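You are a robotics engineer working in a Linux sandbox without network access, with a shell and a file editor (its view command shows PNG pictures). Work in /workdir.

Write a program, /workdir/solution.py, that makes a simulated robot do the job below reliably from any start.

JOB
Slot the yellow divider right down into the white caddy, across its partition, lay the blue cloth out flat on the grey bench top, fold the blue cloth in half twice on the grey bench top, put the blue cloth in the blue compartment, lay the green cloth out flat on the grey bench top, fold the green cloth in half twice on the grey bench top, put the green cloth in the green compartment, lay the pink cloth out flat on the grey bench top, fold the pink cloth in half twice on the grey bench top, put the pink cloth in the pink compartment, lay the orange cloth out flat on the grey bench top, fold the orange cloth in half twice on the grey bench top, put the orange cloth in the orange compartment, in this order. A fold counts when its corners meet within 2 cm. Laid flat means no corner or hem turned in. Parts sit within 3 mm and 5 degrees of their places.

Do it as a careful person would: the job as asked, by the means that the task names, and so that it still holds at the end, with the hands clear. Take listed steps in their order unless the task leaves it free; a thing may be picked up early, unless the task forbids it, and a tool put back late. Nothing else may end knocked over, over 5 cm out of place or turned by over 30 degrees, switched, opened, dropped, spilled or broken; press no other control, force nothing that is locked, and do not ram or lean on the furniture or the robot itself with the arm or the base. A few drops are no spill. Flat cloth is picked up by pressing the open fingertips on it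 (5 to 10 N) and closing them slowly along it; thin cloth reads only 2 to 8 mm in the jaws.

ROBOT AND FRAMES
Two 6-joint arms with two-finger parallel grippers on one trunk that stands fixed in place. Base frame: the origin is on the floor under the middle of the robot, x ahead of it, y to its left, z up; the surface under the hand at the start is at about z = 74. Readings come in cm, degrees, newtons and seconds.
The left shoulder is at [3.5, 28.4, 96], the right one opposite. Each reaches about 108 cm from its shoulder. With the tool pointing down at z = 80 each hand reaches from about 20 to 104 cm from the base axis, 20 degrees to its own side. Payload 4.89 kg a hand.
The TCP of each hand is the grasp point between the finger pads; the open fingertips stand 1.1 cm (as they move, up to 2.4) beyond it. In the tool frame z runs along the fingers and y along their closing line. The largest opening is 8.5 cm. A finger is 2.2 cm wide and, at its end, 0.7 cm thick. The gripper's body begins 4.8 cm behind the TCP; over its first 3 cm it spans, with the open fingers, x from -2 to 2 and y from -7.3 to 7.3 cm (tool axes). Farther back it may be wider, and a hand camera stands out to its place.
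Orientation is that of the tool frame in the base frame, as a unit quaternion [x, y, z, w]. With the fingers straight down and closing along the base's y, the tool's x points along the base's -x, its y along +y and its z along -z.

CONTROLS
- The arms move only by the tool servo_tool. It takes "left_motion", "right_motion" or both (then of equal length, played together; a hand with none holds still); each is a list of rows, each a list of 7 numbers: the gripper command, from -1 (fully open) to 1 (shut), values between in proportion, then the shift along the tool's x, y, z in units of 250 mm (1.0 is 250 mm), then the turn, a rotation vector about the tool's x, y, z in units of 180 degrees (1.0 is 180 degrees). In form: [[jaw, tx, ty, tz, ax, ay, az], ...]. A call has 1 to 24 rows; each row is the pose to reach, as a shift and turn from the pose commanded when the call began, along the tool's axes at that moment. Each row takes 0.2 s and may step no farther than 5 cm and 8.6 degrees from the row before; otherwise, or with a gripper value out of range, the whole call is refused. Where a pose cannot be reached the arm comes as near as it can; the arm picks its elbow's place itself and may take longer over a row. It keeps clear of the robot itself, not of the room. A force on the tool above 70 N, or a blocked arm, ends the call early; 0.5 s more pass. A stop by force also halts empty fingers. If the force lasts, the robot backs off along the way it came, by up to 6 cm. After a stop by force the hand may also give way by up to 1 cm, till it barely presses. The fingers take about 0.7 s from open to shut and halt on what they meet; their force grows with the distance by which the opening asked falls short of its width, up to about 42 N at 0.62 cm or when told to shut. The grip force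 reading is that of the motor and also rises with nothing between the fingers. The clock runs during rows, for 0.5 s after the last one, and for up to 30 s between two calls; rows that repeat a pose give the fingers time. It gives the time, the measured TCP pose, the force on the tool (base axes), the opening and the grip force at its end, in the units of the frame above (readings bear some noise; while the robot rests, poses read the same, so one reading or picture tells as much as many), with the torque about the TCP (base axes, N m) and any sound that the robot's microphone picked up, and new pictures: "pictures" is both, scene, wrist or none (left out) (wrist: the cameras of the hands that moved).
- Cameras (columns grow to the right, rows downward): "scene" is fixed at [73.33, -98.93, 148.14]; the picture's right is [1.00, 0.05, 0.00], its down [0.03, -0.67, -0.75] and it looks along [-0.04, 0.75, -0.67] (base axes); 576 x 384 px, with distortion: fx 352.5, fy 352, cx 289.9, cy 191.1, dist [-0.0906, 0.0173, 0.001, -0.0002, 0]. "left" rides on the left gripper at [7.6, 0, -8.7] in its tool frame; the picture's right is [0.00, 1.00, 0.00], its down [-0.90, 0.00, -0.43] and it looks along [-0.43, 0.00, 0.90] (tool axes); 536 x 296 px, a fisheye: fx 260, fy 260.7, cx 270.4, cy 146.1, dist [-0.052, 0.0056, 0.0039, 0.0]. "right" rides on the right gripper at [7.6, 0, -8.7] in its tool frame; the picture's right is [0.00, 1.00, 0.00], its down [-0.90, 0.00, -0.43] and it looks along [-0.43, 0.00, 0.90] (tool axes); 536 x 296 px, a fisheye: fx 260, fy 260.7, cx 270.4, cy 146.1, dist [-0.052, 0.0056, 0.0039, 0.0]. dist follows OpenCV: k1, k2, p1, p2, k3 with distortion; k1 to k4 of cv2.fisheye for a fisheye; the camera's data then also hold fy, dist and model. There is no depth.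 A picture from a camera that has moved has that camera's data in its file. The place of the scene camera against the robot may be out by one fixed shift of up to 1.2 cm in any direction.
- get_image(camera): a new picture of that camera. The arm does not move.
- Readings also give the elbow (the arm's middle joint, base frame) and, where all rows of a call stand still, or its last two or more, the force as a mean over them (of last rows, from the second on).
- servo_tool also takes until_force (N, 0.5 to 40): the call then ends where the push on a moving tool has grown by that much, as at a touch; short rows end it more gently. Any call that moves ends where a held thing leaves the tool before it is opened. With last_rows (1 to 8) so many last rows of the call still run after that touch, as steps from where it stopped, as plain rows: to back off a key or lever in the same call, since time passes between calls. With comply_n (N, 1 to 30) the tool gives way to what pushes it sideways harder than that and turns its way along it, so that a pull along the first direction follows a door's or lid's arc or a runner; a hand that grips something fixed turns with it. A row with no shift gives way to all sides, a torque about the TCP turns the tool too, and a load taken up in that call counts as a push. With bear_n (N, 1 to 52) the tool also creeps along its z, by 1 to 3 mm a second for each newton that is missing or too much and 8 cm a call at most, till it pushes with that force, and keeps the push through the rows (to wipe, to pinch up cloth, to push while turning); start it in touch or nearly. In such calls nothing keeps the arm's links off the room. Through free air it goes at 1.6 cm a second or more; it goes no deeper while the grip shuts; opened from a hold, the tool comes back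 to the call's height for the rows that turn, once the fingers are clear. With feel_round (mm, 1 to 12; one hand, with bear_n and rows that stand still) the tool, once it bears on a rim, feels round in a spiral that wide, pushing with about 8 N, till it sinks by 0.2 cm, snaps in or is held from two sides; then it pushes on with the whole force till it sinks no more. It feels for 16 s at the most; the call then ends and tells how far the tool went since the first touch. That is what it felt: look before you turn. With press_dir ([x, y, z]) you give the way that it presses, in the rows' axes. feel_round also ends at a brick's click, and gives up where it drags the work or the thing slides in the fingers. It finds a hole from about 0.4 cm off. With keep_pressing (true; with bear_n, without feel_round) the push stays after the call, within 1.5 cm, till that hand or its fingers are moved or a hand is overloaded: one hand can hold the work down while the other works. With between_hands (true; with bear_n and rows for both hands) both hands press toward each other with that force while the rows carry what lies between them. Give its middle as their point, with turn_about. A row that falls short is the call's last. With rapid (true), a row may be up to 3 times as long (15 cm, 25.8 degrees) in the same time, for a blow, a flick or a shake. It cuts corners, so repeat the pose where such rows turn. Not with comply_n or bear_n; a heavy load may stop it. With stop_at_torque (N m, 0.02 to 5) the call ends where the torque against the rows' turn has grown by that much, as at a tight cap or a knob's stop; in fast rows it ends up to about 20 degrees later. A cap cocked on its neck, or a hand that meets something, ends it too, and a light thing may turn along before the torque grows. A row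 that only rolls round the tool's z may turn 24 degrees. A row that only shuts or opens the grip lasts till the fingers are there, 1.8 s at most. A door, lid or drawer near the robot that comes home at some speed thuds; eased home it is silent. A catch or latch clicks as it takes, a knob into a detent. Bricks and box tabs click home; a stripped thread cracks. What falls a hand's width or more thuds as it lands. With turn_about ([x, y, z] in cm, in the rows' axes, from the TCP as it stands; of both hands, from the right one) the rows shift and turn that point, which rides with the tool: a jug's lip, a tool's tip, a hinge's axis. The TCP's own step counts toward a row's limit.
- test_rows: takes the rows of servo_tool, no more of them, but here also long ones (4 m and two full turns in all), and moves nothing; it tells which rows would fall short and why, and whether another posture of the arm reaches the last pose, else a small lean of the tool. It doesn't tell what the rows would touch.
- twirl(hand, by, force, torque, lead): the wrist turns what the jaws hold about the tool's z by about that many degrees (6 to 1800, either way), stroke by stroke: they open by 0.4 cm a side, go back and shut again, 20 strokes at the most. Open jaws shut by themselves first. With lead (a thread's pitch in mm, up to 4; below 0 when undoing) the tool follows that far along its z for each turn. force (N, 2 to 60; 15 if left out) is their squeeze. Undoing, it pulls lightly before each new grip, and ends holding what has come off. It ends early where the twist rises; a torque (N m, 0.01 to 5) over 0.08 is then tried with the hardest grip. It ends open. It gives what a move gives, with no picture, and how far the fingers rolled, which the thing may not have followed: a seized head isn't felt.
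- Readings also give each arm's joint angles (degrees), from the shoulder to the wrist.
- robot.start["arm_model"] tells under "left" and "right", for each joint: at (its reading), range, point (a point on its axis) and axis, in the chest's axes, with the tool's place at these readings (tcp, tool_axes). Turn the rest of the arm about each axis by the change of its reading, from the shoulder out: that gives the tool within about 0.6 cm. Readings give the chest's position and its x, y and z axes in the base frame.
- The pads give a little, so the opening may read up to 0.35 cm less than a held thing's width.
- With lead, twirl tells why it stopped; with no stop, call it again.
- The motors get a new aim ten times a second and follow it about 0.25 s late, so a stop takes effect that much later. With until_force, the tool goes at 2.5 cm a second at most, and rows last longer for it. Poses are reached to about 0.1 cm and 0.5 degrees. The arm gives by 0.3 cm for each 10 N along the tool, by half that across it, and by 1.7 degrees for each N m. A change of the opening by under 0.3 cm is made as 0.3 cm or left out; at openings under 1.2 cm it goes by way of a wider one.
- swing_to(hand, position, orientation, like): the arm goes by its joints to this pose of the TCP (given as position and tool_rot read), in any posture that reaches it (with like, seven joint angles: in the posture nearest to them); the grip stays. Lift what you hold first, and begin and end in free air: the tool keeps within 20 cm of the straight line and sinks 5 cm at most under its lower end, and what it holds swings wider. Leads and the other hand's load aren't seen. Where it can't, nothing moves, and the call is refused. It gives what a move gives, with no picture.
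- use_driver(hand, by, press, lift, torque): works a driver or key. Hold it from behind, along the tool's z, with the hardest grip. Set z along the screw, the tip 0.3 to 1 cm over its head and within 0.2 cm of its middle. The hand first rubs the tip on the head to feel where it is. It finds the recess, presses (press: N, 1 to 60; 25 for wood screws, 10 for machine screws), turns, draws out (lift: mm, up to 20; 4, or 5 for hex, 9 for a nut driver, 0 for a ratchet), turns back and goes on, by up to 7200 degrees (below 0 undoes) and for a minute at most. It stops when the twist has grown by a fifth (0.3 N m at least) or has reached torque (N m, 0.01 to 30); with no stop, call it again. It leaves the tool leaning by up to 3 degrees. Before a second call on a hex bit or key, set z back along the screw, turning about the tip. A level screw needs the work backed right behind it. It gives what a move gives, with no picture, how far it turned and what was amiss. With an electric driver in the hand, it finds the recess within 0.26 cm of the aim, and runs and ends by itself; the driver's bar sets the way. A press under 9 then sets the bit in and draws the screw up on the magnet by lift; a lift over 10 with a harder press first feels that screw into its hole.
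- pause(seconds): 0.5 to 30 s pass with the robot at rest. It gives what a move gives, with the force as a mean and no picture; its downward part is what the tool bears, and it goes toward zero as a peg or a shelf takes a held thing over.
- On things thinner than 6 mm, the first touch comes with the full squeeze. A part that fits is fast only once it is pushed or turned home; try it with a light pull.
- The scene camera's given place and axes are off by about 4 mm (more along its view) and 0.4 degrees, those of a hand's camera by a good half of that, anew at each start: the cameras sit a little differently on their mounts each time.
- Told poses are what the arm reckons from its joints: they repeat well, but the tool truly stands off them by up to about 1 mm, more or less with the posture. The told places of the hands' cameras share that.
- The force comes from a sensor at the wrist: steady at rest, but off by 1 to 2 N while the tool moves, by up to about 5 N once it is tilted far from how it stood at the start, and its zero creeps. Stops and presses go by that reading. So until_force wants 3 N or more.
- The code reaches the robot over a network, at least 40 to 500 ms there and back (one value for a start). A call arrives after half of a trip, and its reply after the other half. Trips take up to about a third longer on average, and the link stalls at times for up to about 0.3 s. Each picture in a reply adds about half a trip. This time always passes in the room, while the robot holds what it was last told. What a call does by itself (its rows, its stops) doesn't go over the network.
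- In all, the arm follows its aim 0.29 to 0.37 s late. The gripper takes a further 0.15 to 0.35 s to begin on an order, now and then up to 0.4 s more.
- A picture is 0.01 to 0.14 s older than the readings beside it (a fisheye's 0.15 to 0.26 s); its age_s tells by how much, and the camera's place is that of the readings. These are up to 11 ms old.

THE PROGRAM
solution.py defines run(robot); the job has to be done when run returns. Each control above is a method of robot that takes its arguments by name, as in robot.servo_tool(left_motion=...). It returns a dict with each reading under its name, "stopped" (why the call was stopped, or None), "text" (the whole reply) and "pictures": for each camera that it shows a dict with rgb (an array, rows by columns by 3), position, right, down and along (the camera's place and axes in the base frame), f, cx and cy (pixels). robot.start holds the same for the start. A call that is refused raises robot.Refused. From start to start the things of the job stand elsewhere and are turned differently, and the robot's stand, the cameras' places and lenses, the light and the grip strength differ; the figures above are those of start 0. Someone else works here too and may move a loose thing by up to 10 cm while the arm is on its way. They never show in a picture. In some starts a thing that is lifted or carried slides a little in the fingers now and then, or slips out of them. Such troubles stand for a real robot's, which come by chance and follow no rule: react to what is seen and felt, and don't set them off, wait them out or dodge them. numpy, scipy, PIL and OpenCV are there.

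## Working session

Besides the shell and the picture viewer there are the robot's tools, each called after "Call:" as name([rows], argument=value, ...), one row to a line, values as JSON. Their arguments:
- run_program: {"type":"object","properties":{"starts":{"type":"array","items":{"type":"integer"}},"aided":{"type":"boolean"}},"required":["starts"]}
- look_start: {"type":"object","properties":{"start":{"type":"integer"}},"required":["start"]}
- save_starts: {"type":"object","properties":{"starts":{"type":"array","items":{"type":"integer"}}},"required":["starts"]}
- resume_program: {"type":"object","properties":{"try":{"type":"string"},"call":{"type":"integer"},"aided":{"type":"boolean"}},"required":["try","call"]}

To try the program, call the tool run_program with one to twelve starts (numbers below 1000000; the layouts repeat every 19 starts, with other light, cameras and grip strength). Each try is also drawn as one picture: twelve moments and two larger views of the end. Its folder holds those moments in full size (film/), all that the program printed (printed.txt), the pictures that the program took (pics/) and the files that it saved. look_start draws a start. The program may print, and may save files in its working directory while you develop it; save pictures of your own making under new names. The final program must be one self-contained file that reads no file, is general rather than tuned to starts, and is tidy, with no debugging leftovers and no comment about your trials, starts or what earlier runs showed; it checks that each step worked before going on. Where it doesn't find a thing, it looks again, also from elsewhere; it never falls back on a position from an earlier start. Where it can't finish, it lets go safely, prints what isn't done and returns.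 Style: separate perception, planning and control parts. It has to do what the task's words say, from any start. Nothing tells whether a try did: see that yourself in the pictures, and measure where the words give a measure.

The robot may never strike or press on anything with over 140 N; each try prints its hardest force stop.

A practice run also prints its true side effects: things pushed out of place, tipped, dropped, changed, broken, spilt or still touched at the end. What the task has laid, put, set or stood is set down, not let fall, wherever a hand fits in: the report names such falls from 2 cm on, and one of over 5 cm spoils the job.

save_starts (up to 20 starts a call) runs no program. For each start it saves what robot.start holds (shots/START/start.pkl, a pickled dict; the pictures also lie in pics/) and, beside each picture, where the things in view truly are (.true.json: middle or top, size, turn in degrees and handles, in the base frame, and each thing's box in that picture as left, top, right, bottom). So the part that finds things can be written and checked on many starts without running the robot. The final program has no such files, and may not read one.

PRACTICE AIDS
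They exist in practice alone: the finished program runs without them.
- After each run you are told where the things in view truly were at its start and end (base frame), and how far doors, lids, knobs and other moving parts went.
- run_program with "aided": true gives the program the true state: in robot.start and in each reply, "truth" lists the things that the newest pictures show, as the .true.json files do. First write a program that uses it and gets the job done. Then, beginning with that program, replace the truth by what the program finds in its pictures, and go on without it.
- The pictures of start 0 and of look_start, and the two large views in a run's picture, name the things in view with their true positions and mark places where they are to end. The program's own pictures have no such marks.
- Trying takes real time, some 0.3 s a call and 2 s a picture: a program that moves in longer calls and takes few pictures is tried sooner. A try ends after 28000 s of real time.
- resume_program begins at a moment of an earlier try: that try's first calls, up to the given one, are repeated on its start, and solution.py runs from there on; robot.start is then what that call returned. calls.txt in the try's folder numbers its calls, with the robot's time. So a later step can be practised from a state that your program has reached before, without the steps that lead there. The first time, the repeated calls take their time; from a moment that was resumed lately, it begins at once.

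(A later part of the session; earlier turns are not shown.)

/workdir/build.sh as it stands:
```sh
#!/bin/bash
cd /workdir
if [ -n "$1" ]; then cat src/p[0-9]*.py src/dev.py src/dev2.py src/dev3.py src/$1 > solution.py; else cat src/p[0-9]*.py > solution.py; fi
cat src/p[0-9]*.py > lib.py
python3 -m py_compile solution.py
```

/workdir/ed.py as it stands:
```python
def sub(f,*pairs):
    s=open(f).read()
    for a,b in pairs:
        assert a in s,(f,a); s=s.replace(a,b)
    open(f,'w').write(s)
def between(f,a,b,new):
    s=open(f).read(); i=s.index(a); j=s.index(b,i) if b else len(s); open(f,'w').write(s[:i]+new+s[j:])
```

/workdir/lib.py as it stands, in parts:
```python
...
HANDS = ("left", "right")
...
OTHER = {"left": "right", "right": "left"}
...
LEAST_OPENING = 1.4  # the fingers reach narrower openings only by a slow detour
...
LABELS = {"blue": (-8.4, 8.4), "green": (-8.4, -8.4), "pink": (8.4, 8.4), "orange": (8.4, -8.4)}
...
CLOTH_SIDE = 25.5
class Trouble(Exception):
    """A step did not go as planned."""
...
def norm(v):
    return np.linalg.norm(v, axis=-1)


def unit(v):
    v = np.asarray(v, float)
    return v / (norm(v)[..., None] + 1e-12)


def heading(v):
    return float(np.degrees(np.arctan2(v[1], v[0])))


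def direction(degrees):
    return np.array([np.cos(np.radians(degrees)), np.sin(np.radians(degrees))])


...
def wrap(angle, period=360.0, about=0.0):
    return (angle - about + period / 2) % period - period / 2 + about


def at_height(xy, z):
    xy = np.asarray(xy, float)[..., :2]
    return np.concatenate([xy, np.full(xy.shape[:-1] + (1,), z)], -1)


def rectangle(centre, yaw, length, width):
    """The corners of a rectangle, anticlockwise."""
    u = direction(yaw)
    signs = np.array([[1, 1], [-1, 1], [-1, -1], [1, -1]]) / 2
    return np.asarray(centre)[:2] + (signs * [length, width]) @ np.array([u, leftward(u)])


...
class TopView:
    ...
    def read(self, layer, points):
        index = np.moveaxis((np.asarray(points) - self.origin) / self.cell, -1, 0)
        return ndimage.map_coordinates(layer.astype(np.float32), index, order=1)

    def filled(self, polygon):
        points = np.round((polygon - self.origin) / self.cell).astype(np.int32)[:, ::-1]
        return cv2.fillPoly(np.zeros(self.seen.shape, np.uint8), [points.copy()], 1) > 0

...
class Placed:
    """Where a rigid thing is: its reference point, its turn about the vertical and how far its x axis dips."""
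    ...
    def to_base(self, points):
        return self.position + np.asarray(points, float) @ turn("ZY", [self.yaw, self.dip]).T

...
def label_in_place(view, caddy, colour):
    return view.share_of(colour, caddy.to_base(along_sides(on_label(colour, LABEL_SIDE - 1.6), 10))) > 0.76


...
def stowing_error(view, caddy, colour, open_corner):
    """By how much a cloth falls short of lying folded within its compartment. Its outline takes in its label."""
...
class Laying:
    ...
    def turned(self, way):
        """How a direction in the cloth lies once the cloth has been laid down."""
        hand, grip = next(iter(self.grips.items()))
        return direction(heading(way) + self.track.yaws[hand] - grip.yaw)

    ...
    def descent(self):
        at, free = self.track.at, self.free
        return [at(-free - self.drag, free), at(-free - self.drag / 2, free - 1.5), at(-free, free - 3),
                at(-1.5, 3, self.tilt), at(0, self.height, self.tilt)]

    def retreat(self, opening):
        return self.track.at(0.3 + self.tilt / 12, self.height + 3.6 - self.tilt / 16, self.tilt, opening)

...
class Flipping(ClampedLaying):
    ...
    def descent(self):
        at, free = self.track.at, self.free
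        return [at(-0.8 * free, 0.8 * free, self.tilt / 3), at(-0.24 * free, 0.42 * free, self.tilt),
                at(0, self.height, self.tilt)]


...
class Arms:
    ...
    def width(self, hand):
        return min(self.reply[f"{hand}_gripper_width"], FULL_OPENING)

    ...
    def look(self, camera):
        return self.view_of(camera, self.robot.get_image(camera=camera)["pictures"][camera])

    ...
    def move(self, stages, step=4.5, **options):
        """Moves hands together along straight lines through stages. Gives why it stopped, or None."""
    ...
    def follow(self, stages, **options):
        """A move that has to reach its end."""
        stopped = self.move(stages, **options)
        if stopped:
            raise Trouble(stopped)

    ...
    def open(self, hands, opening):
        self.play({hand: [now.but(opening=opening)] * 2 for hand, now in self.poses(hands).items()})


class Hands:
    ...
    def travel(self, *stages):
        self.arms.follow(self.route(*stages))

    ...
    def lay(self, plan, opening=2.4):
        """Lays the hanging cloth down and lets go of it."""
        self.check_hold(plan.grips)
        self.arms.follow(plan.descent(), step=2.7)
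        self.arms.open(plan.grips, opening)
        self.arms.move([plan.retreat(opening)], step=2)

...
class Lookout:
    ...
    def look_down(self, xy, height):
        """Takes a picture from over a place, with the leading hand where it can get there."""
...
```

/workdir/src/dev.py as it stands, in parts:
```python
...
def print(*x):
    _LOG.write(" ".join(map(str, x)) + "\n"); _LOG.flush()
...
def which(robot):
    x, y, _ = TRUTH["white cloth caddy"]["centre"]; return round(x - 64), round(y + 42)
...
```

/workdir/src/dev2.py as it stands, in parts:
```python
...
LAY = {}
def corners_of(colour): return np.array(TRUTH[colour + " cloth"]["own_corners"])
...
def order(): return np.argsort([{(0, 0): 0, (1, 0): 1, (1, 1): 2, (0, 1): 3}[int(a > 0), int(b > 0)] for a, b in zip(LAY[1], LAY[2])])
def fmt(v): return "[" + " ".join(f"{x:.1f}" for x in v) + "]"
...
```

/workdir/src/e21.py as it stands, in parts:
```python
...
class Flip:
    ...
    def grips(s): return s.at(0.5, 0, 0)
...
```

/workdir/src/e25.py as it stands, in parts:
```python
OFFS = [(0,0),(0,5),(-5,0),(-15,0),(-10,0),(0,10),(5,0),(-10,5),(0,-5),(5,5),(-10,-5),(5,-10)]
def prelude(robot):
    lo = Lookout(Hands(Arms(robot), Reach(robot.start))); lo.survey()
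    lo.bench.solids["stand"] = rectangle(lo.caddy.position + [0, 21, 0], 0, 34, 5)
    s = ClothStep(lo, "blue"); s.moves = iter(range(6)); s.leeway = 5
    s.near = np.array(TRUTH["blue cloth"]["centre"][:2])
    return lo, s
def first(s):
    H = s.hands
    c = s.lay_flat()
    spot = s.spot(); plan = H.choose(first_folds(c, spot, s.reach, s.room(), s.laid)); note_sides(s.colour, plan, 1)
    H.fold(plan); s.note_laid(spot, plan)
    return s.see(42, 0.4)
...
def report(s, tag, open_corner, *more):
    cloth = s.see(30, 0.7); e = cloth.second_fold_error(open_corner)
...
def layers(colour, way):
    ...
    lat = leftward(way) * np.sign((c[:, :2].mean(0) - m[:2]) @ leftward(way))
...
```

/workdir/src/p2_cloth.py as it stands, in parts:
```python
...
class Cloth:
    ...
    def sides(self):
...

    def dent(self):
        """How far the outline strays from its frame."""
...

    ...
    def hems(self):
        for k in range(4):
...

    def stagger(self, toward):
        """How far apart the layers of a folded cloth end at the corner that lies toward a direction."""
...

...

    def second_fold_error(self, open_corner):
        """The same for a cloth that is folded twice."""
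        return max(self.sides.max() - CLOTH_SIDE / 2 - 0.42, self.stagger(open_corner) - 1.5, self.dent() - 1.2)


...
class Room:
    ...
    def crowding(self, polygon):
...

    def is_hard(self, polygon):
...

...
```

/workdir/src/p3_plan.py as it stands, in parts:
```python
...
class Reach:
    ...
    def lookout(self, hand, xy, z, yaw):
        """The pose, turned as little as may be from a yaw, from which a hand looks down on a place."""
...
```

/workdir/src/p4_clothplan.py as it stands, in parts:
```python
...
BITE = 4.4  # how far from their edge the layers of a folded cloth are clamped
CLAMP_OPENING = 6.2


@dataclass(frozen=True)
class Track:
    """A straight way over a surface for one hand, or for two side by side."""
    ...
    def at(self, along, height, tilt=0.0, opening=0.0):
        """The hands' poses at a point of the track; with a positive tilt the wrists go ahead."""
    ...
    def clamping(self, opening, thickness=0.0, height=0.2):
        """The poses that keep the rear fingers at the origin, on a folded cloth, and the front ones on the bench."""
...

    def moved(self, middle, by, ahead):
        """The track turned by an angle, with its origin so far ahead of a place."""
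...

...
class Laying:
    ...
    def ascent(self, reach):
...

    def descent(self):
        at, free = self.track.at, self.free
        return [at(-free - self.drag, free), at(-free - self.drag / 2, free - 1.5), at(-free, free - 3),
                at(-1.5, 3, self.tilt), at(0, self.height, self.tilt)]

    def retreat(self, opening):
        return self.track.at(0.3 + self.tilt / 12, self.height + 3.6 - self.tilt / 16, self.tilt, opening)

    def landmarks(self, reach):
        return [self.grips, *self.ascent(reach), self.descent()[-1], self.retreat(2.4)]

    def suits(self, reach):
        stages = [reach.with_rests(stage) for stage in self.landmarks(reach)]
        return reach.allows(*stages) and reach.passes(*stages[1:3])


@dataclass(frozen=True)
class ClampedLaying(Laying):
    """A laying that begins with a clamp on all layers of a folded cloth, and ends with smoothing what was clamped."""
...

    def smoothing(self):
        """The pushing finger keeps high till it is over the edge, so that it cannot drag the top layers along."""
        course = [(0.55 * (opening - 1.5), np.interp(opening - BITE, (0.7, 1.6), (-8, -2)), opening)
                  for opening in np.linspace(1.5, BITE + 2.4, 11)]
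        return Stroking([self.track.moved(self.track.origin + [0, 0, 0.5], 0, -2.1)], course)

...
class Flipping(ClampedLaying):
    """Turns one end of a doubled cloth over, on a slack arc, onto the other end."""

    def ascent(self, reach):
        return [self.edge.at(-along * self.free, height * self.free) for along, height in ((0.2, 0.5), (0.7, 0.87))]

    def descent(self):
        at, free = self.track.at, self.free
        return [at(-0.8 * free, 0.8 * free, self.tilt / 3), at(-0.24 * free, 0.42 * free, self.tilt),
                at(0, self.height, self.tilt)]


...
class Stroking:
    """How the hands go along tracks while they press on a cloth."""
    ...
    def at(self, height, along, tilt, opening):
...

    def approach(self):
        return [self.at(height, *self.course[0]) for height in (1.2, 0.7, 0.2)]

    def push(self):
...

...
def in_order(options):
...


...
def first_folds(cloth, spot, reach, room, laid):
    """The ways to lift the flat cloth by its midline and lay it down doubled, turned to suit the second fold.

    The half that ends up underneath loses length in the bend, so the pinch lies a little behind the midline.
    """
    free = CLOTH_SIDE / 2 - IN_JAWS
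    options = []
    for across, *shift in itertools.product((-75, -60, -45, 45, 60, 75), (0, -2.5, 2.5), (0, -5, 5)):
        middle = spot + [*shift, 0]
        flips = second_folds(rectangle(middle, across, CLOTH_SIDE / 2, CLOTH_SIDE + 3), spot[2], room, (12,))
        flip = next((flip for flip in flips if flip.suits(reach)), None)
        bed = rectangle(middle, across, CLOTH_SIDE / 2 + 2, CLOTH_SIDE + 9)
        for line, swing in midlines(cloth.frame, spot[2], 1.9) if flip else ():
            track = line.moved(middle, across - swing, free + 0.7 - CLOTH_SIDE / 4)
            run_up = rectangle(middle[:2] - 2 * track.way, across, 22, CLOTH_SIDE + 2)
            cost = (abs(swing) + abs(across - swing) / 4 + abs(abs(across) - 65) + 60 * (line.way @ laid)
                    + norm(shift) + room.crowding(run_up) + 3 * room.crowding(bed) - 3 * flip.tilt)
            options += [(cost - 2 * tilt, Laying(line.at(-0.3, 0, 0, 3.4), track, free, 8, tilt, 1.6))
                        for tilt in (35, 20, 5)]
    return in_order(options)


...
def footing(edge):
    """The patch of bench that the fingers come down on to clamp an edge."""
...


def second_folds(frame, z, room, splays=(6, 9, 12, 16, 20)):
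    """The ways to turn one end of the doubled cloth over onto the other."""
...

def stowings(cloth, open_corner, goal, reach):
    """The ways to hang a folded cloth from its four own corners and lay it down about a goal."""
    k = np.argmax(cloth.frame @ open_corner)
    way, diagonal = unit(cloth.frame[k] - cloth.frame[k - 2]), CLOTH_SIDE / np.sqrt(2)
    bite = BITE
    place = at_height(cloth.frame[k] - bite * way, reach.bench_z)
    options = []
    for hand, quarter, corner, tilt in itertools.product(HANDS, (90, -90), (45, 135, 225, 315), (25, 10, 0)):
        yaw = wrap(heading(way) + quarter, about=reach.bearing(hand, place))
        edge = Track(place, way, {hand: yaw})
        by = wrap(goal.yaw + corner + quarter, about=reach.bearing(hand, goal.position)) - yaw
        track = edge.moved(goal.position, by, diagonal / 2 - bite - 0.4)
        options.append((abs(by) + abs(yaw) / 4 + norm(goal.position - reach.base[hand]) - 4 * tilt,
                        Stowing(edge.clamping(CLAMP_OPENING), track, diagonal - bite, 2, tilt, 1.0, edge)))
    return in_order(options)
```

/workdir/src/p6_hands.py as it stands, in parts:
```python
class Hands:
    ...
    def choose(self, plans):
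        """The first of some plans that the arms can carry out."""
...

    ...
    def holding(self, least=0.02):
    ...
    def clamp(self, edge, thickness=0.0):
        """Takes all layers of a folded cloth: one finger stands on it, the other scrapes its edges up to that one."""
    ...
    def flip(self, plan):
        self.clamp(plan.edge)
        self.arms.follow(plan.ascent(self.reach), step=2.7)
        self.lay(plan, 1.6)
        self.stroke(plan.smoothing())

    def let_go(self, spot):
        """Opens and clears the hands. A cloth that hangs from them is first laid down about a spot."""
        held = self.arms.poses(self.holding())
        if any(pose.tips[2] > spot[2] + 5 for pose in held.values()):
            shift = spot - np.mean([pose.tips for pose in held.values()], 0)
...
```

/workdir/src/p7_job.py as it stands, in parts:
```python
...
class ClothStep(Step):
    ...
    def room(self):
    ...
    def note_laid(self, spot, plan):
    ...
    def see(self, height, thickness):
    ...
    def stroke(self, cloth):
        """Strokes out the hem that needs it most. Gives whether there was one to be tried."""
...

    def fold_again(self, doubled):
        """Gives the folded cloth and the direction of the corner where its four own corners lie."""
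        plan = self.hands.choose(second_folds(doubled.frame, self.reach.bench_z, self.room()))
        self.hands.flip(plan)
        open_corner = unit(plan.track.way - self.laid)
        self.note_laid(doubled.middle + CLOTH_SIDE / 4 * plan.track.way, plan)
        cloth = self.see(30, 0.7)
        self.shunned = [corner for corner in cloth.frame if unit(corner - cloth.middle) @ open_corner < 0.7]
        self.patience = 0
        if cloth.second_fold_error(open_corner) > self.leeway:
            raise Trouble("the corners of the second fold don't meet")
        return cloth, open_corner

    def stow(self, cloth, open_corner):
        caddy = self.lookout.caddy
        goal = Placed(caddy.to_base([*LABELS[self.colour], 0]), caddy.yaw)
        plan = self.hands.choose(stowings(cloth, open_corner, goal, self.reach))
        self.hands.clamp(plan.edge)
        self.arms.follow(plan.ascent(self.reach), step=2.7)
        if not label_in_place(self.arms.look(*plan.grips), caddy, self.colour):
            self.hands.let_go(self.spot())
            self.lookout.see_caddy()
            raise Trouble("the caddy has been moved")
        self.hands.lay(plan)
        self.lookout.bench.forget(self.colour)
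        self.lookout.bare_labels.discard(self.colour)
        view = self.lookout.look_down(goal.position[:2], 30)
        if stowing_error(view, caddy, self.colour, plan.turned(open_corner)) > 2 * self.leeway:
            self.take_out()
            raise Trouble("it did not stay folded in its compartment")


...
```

```bash
cd /workdir && cp -r src old/src_037 && cat ed.py && cat > /tmp/e.py <<'E'
from ed import *
f='src/p4_clothplan.py'
sub(f,("CLAMP_OPENING = 6.2\n","CLAMP_OPENING = 6.2\nOVERLAP = 1.1  # how far a hem that is turned over is carried past the other one, as it sinks back when let go\n"),
("""    def smoothing(self):
        \"\"\"The pushing finger keeps high till it is over the edge, so that it cannot drag the top layers along.\"\"\"
        course = [(0.55 * (opening - 1.5), np.interp(opening - BITE, (0.7, 1.6), (-8, -2)), opening)
                  for opening in np.linspace(1.5, BITE + 2.4, 11)]
""","""    def smoothing(self):
        \"\"\"The pushing finger keeps high till it is over the edge, so that it cannot drag the top layers along.\"\"\"
        course = [(0.55 * (opening - 1.5), np.interp(opening - BITE, (0.7, 1.6), (-8, -2)), opening)
                  for opening in np.linspace(1.5, BITE + self.OVERRUN, 11)]
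"""),
("""onto the other end.\"\"\"

""","""onto the other end.\"\"\"

    OVERRUN = 2.4

"""),
("""                at(0, self.height, self.tilt)]


class Stowing(ClampedLaying):
    \"\"\"Carries a folded cloth over the caddy's walls.\"\"\"

""","""                at(0, self.height, self.tilt)]

    def uncurling(self):
        \"\"\"The clamp leaves the hem curled up. A pleat the other way, drawn up and stroked out, takes the curl away.\"\"\"
        track = self.track.moved(self.track.origin + [0, 0, 0.45], 0, BITE - OVERLAP - 4.4)
        return [Stroking([track], [(max(opening / 2, 0.4), 0, opening) for opening in openings])
                for openings in ((*np.linspace(3.6, LEAST_OPENING, 6), 0), np.linspace(1.6, 4.6, 7))]


class Stowing(ClampedLaying):
    \"\"\"Carries a folded cloth over the caddy's walls.\"\"\"

    OVERRUN = 0.8

"""),
("""        return [self.at(height, *self.course[0]) for height in (1.2, 0.7, 0.2)]
""","""        along, tilt, opening = self.course[0]
        return [self.at(0.2 + above, along - 0.6 * above, tilt, opening) for above in (1.5, 0.5, 0)]
"""),
("bed = rectangle(middle, across, CLOTH_SIDE / 2 + 2, CLOTH_SIDE + 9)","bed = rectangle(middle[:2] + direction(across), across, CLOTH_SIDE / 2 + 4, CLOTH_SIDE + 9)"))
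s=open(f).read(); s=s[:s.index("def stowings(")]+'''def stowings(cloth, crease, flipped, goal, reach, room):
    """The ways to hang a folded cloth from the middle of a side, best of its first crease, and lay it down about a goal.

    'crease' points to the first crease, and 'flipped' is the way that the second fold went.
    """
    options = []
    for side, hand, quarter, bearing, tilt in itertools.product(cloth.hems(), HANDS, (90, -90), range(0, 360, 90), (20, 0)):
        place = at_height(side.ends.mean(0) - BITE * side.outward + flipped, reach.bench_z)
        yaw = wrap(heading(side.outward) + quarter, about=reach.bearing(hand, place))
        edge = Track(place, side.outward, {hand: yaw})
        if abs(side.outward @ crease) > 0.7 and not room.is_hard(footing(edge)):
            by = wrap(goal.yaw + bearing + quarter, about=reach.bearing(hand, goal.position)) - yaw
            track = edge.moved(goal.position + at_height(direction(heading(flipped) + by), 0), by, CLOTH_SIDE / 4 - BITE + 0.4)
            cost = (abs(by) + abs(yaw) / 4 + 2 * norm(goal.position - reach.base[hand]) - 4 * tilt
                    - 150 * (side.outward @ crease) + 80 * room.crowding(footing(edge)))
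            options.append((cost, Stowing(edge.clamping(CLAMP_OPENING), track, CLOTH_SIDE / 2 - BITE, 2, tilt, 1.0, edge)))
    return in_order(options)


'''
open(f,'w').write(s)
sub('src/p6_hands.py',("""        self.stroke(plan.smoothing())

""","""        self.stroke(plan.smoothing())
        pleating, flattening = plan.uncurling()
        self.stroke(pleating)
        self.arms.follow(flattening.push(), bear_n=5)

"""))
sub('src/p2_cloth.py',("""    def second_fold_error(self, open_corner):
        \"\"\"The same for a cloth that is folded twice.\"\"\"
        return max(self.sides.max() - CLOTH_SIDE / 2 - 0.42, self.stagger(open_corner) - 1.5, self.dent() - 1.2)
""","""    def rumple(self):
        \"\"\"How sharply the shade changes well inside the outline, as it does round a flap that lies on top.\"\"\"
        slope = ndimage.gaussian_gradient_magnitude(np.log(self.top.rgb.sum(-1) + 1e-3), 1.5) / self.top.cell
        inner = ndimage.binary_erosion(self.top.filled(self.outline), iterations=round(3.1 / self.top.cell))
        return float(np.percentile(slope[inner], 97)) if inner.any() else np.inf

    def second_fold_error(self, open_corner):
        \"\"\"The same for a cloth that is folded twice.\"\"\"
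        return max(self.sides.max() - CLOTH_SIDE / 2 - 0.42, self.stagger(open_corner) - 1.5, self.dent() - 1.2,
                   5 * (self.rumple() - 0.2))
"""))
f='src/p7_job.py'
between(f,"    def fold_again(","        self.arms.follow(plan.ascent(self.reach), step=2.7)",'''    def fold_again(self, doubled):
        """Gives the folded cloth, and the direction of its first crease."""
        crease = self.laid
        plan = self.hands.choose(second_folds(doubled.frame, self.reach.bench_z, self.room()))
        self.hands.flip(plan)
        self.note_laid(doubled.middle + CLOTH_SIDE / 4 * plan.track.way, plan)
        cloth, open_corner = self.see(30, 0.7), unit(self.laid - crease)
        self.shunned = [corner for corner in cloth.frame if unit(corner - cloth.middle) @ open_corner < 0.7]
        self.patience = 0
        if cloth.second_fold_error(open_corner) > self.leeway:
            raise Trouble("the corners of the second fold don't meet")
        return cloth, crease

    def take_up(self, plan):
        """Clamps the folded cloth, and again if the jaws show that its lower half has been missed."""
        for _ in range(3):
            self.hands.clamp(plan.edge, 0.42)
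            if self.hands.holding(0.5):
                return
            self.arms.open(plan.grips, 2.4)
            self.hands.stroke(replace(plan, track=plan.edge).smoothing())
        raise Trouble("its lower half would not come up")

    def stow(self, cloth, crease):
        caddy, open_corner = self.lookout.caddy, unit(self.laid - crease)
        goal = Placed(caddy.to_base([*LABELS[self.colour], 0]), caddy.yaw)
        plan = self.hands.choose(stowings(cloth, crease, self.laid, goal, self.reach, self.room()))
        self.take_up(plan)
''')
E
PYTHONPATH=.:$PYTHONPATH python3 /tmp/e.py; sed -n '/def take_up/,/^def run/p' src/p7_job.py | tail -22; grep -n "def route" -A22 src/p3_plan.py; cat mock.py | cut -c1-220
```

```text
def sub(f,*pairs):
    s=open(f).read()
    for a,b in pairs:
        assert a in s,(f,a); s=s.replace(a,b)
    open(f,'w').write(s)
def between(f,a,b,new):
    s=open(f).read(); i=s.index(a); j=s.index(b,i) if b else len(s); open(f,'w').write(s[:i]+new+s[j:])
        raise Trouble("its lower half would not come up")

    def stow(self, cloth, crease):
        caddy, open_corner = self.lookout.caddy, unit(self.laid - crease)
        goal = Placed(caddy.to_base([*LABELS[self.colour], 0]), caddy.yaw)
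        plan = self.hands.choose(stowings(cloth, crease, self.laid, goal, self.reach, self.room()))
        self.take_up(plan)
        self.arms.follow(plan.ascent(self.reach), step=2.7)
        if not label_in_place(self.arms.look(*plan.grips), caddy, self.colour):
            self.hands.let_go(self.spot())
            self.lookout.see_caddy()
            raise Trouble("the caddy has been moved")
        self.hands.lay(plan)
        self.lookout.bench.forget(self.colour)
        self.lookout.bare_labels.discard(self.colour)
        view = self.lookout.look_down(goal.position[:2], 30)
        if stowing_error(view, caddy, self.colour, plan.turned(open_corner)) > 2 * self.leeway:
            self.take_out()
            raise Trouble("it did not stay folded in its compartment")


def run(robot):
143:    def route(self, now, goals):
144-        """The stages that take the hands to goals, over the things on the bench and round each other."""
145-        goals = self.with_rests(goals, now)
146-        clear = self.bench_z + FINGERTIP + 7
147-        first, last = ({hand: pose.at(z=max(pose.position[2], clear)) for hand, pose in poses.items()}
148-                       for poses in (now, goals))
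149-        ways = [[]] + [[{**first, hand: last[hand]}] for hand in HANDS]
150-        for hand in HANDS:
151-            aside = self.rest(hand, first[hand].yaw)
152-            ways.append([{**first, hand: aside}, {**last, hand: aside}])
153-        apart = [self.with_rests({}, poses) for poses in (first, last)]
154-        via = next((via for via in ways if all(map(self.passes, [first] + via, via + [last]))), apart)
155-        stages = [first]
156-        for stage in (*via, last):
157-            midway = {hand: stages[-1][hand].toward(stage[hand], 0.5) for hand in HANDS}
158-            if min(self.spare(*item) for item in midway.items()) < 2.5:
159-                stages.append({hand: self.drawn_in(hand, pose) for hand, pose in midway.items()})
160-            stages.append(stage)
161-        return stages + [goals]
162-
163-    def lookout(self, hand, xy, z, yaw):
164-        """The pose, turned as little as may be from a yaw, from which a hand looks down on a place."""
165-        wished = [viewpoint(xy, z, angle) for angle in range(-120, 121, 30)]
"""Kinematic stand-in for the robot: runs solution.py to catch coding slips."""
import sys,os,pickle,copy,runpy,numpy as np,cv2
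from scipy.spatial.transform import Rotation as R
S=int(sys.argv[1]); start=pickle.load(open(f'/workdir/shots/{S}/start.pkl','rb'))
OFF=np.array([(0,0),(0,5),(-5,0),(-15,0),(-10,0),(-5,0),(0,10),(5,0),(0,5),(-10,5),(0,0),(0,-5),(-10,0),(5,5),(5,5),(-5,0),(-10,5),(-10,-5),(5,-10)][S])
os.makedirs('/tmp/mock',exist_ok=True); os.chdir('/tmp/mock'); sys.path.insert(0,'/workdir'); import solution as L
rng=np.random.default_rng(S)
COL=dict(blue=(70,105,185),green=(75,150,95),pink=(205,125,155),orange=(200,105,55),yellow=(200,150,30))
cad=np.array([64,-42])+OFF; W={'div':L.Placed(np.r_[cad+[0,21],77.2],0.)}
cl={c:L.rectangle(np.array(p)+OFF,a,19,11) for c,p,a in(('blue',(55,20),80),('green',(76,32),30),('pink',(86,10),70),('orange',(87,-11),100))}
def render(pic):
    v=L.View.__new__(L.View); v.data=pic; v.place(np.zeros(6)); im=np.full((pic['rgb'].shape[0]*3,pic['rgb'].shape[1]*3,3),60,np.uint8)
    def poly(P,c,hull=False):
        Q=np.vstack([np.linspace(a,b,40) for a,b in zip(P,np.roll(P,-1,0))]); cv2.fillPoly(im,[np.round((v.project(Q)*3+1)*8).astype(np.int32)],c,cv2.LINE_8,3)
    poly(L.at_height(L.rectangle(np.array([78,0])+OFF,0,70,140),74),(180,180,180))
    for c,m in L.LABELS.items():
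        poly(L.at_height(L.rectangle(cad+m,0,13,13),74.45),COL[c]); poly(L.at_height(L.rectangle(cad+m,0,1.5,7),74.45),(200,200,200))
    poly(L.at_height(L.rectangle(cad+[0,21],0,22,5),74.5),(50,50,50))
    for c,P in cl.items(): poly(L.at_height(P,74.2),COL[c])
    B=W['div'].to_base(L.BOX_CORNERS*L.DIVIDER_SIZE)
    for f in((0,1,5,4),(2,3,7,6),(1,3,7,5)): poly(B[list(f)],COL['yellow'])
    return cv2.resize(im,None,fx=1/3,fy=1/3,interpolation=cv2.INTER_AREA)
class Robot:
    class Refused(Exception): pass
    def __init__(s):
        s.shut={}; s.r=dict(start); s.start=start; s.Rm={h:R.from_quat(start[h+'_tool_rot']).as_matrix() for h in L.HANDS}
        start['truth']=[dict(name='white cloth caddy',centre=[*cad,76],yaw=0)]
        for p in start['pictures'].values(): p['rgb']=render(p)
    def servo_tool(s,**k):
        r=dict(s.r); r['stopped']=None; r['pictures']={}; n=set()
        for h in L.HANDS:
            if h+'_motion' not in k: continue
            rows=np.array(k[h+'_motion']); n.add(len(rows)); assert 1<=len(rows)<=24 and len(n)==1 and abs(rows[:,0]).max()<=1
            p0,R0=np.array(r[h+'_position']),s.Rm[h]; pp,Rp=p0,R0; j=list(r[h+'_joint angles'])
            for row in rows:
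                p=p0+R0@row[1:4]*25; Rn=R0@R.from_rotvec(row[4:]*np.pi).as_matrix(); rv=R.from_matrix(Rp.T@Rn).as_rotvec(degrees=True)
                assert np.linalg.norm(p-pp)<=5 and (np.linalg.norm(rv)<=8.6 or np.linalg.norm(rv[:2])<1e-3 and abs(rv[2])<24),(p-pp,rv)
                assert not(row[0]<1 and s.shut.get(h) and p[2]>83 and 'force' not in str(s.r.get('stopped')) and s.shut[h]=='pinch'),'opened in the air'
                s.shut[h]=row[0]==1 and ('pinch' if 'bear_n' in k and rows[0,0]<1 else s.shut.get(h) or 1)
                j[-1]+=L.SIDE[h]*L.wrap(L.heading(Rn[:,0])-L.heading(Rp[:,0])); pp,Rp=p,Rn
            s.Rm[h]=Rp; r[h+'_position']=pp.round(2).tolist(); r[h+'_tool_rot']=R.from_matrix(Rp).as_quat().tolist(); r[h+'_joint angles']=j
            r[h+'_gripper_width']=max((1-rows[-1,0])*4.25,0.4)
        r['clock']=round(r['clock']+0.2*len(rows)+0.9,1)
        if k.get('until_force') in (4,8.5): r['right_position'][2]+=1; r['stopped']='force'
        if k.get('until_force')==3 and len(k)==3: r['stopped']='force'
        s.r=r; return r
    def test_rows(s,**k): assert all(len(v)<=24 for v in k.values()); return dict(text='ok',stopped=None)
    def pause(s,seconds): return s.r
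    def get_image(s,camera):
        p=dict(start['pictures'][camera])
        if camera!='scene':
            M=s.Rm[camera]; p.update(position=s.r[camera+'_position']+M@[7.6,0,-8.7],right=M@[0,1,0],down=M@[-.903,0,-.43],along=M@[-.43,0,.903])
        p['rgb']=render(p); return dict(pictures={camera:p},truth=[dict(name=c+' cloth',centre=[*P.mean(0),74.2],own_corners=L.at_height(P,74.1).round(1).tolist(),lies_open=1,top_z=75) for c,P in cl.items()])
def hook(name,f):
    o=getattr(L.Hands,name)
    def w(self,*a,**k): r=o(self,*a,**k); f(*a); return r
    setattr(L.Hands,name,w)
BAD=0.25*(len(sys.argv)>2)
def put(p,back,l,w,c=None):
    t=p.track; m=np.mean([g.xy for g in p.grips.values()],0); c=max(cl,key=lambda c:L.depth_inside(cl[c],m))
    cl[c]=L.rectangle(t.origin[:2]-back*t.way,L.heading(t.way),l,w); W['c']=c
    if BAD and c=='green' and 'p' not in W: W['p']=1; cl['pink']=L.rectangle(np.array([66,-3])+OFF,20,22,12)
def laid(p,*a):
    if isinstance(p,L.Stowing): put(p,p.free-6,12.7+4*(rng.random()<BAD),12.7)
    elif p.free<12: put(p,p.free-5.7,12.7+3*(rng.random()<BAD),25.3 if p.track.span>15 else 12.7)
    else: put(p,p.free-12.7,*([rng.choice([25.3,22.7]),25.3] if len(p.grips)==2 else [24,14]))
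hook('lay',laid)
hook('slot',lambda *a:W.update(div=L.Placed(np.r_[cad,77.0],0.)))
def stroked(t,*a):
    if 'c' in W and 540<abs(L.area(cl[W['c']])) and rng.random()<0.5: cl[W['c']]=L.rectangle(cl[W['c']].mean(0),0,25.3,25.3)
hook('stroke',stroked)
rb=Robot(); L.run(rb); print('clock',rb.r['clock'])
```

```bash
cd /workdir && sed -i 's/lo = Lookout(Hands(Arms(robot), Reach(robot.start))); lo.survey()/lo = Lookout(Hands(Arms(robot), Reach(robot.start))); DividerStep(lo).do()/; /lo.bench.solids\["stand"\]/d' src/eh.txt && cat src/eh.txt - > src/e26.py <<'E'
def trial(robot):
    global BITE, CLAMP_OPENING
    lo, s = prelude(robot); H, A = s.hands, s.arms
    k = OFFS.index(which(robot)); rel = (1.6, 2.8)[k % 2]; b = (4.4, 3.9)[k // 2 % 2]; inv = (k + k // 2 + k // 4) % 2
    doubled = first(s); z = s.reach.bench_z; crease = s.laid; BITE, CLAMP_OPENING = b, b + 1.8
    f = H.choose(second_folds(doubled.frame, z, s.room())); e = f.track.way; LAY[2] = (corners_of("blue")[:, :2] - doubled.middle) @ e
    if rel > 2: f = replace(f, height=1.35)
    open_corner = unit(e - crease); oh = min(HANDS, key=lambda h: f.grips[h].xy @ crease)
    def tops():
        A.look(oh); c = corners_of("blue")[order()][[1, 0, 3, 2]]; return fmt((c[:2, :2] - c[3, :2]) @ e) + fmt(c[:2, 2] - 74)
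    H.clamp(f.edge); A.follow(f.ascent(s.reach) + f.descent(), step=2.7); w = f"{A.width(oh):.2f}/{A.width(OTHER[oh]):.2f}"
    T = [tops()]; A.open(f.grips, rel); A.move([f.retreat(rel)], step=2); T.append(tops()); H.stroke(f.smoothing())
    p1, p2 = f.uncurling(); H.travel(p1.at(5, *p1.course[0])); T.append(tops()); H.stroke(p1); A.follow(p2.push(), bear_n=5)
    s.note_laid(doubled.middle + 6.4 * e, f); BITE, CLAMP_OPENING = 4.4, 6.2
    print("\nRES", f"b{b} r{rel}", w, *T)
    cloth = report(s, "    F", open_corner)
    goal = Placed(lo.caddy.to_base([*LABELS["blue"], 0]), lo.caddy.yaw)
    plans = stowings(cloth, crease, e, goal, s.reach, s.room())
    if inv:
        Stowing.OVERRUN = 1.8
        plans = [replace(p, track=replace(p.track, way=-p.track.way, origin=p.track.origin - at_height(4.3 * p.track.way, 0))) for p in plans]
    plan = H.choose(plans); (hand,) = plan.grips
    s.take_up(plan); A.follow(plan.ascent(s.reach), step=2.7); label_in_place(A.look(hand), lo.caddy, "blue"); w = A.width(hand)
    top = lambda: round(TRUTH["blue cloth"]["top_z"] - 74, 1)
    H.lay(plan, 2.2); A.look(hand); before = layers("blue", plan.turned(e))[:10], top()
    H.stroke(plan.smoothing()); view = lo.look_down(goal.position[:2], 30)
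    E = stowing_error(view, lo.caddy, "blue", plan.turned(unit(e + crease) if inv else open_corner))
    print("\nRES    ", "UI"[inv], f"{heading(plan.track.way):.0f}", w, *before, layers("blue", plan.turned(e)), top(), f"E{E:.1f}", fmt(np.array(TRUTH["blue cloth"]["centre"][:2]) - goal.position[:2]))
E
sed -i 's/\*4.25,0.4)/*4.25,0.6)/' mock.py; ./build.sh e26.py && for L in 0 3 13; do python3 mock.py $L; grep -A3 "^RES" /tmp/mock/log.txt | grep -v "^  #" | cut -c1-200| grep RES; done
```

```text
clock 216.3
RES b4.4 r1.6 0.60/0.60 [-25.3 -25.3][0.1 0.1] [-25.3 -25.3][0.1 0.1] [-25.3 -25.3][0.1 0.1]
RES     F 82 M 28.3 28.3 [-25.3 -25.3 0.0][-0.0 -12.7 -12.7] z[0.1 0.1 0.1 0.1] E11.8 top 1
RES     U -90 0.6 M 18.0 18. 1 M 18.0 18.0 [-12.7 -12.7 0.0][-0.0 -12.7 -12.7] z[0.1 0.1 0.1 0.1] 1 E-0.3 [-1.0 -0.0]
clock 245.9
RES b3.9 r2.8 0.60/0.60 [-25.3 -25.3][0.1 0.1] [-25.3 -25.3][0.1 0.1] [-25.3 -25.3][0.1 0.1]
RES     F 96 M 28.3 28.3 [-25.3 -25.3 0.0][-0.0 -12.7 -12.7] z[0.1 0.1 0.1 0.1] E11.8 top 1
RES     U 0 0.6 M 18.0 18. 1 M 18.0 18.0 [-12.7 -12.7 -0.0][0.0 -12.7 -12.7] z[0.1 0.1 0.1 0.1] 1 E-0.5 [0.0 -1.0]
clock 235.2
RES b4.4 r2.8 0.60/0.60 [-25.3 -25.3][0.1 0.1] [-25.3 -25.3][0.1 0.1] [-25.3 -25.3][0.1 0.1]
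RES     F 90 M 28.3 28.3 [-25.3 -25.3 -0.0][-0.0 12.7 12.7] z[0.1 0.1 0.1 0.1] E11.7 top 1
RES     I -90 0.6 M 18.0 18. 1 M 18.0 18.0 [12.7 12.7 0.0][-0.0 12.7 12.7] z[0.1 0.1 0.1 0.1] 1 E-1.0 [-1.0 0.4]
```

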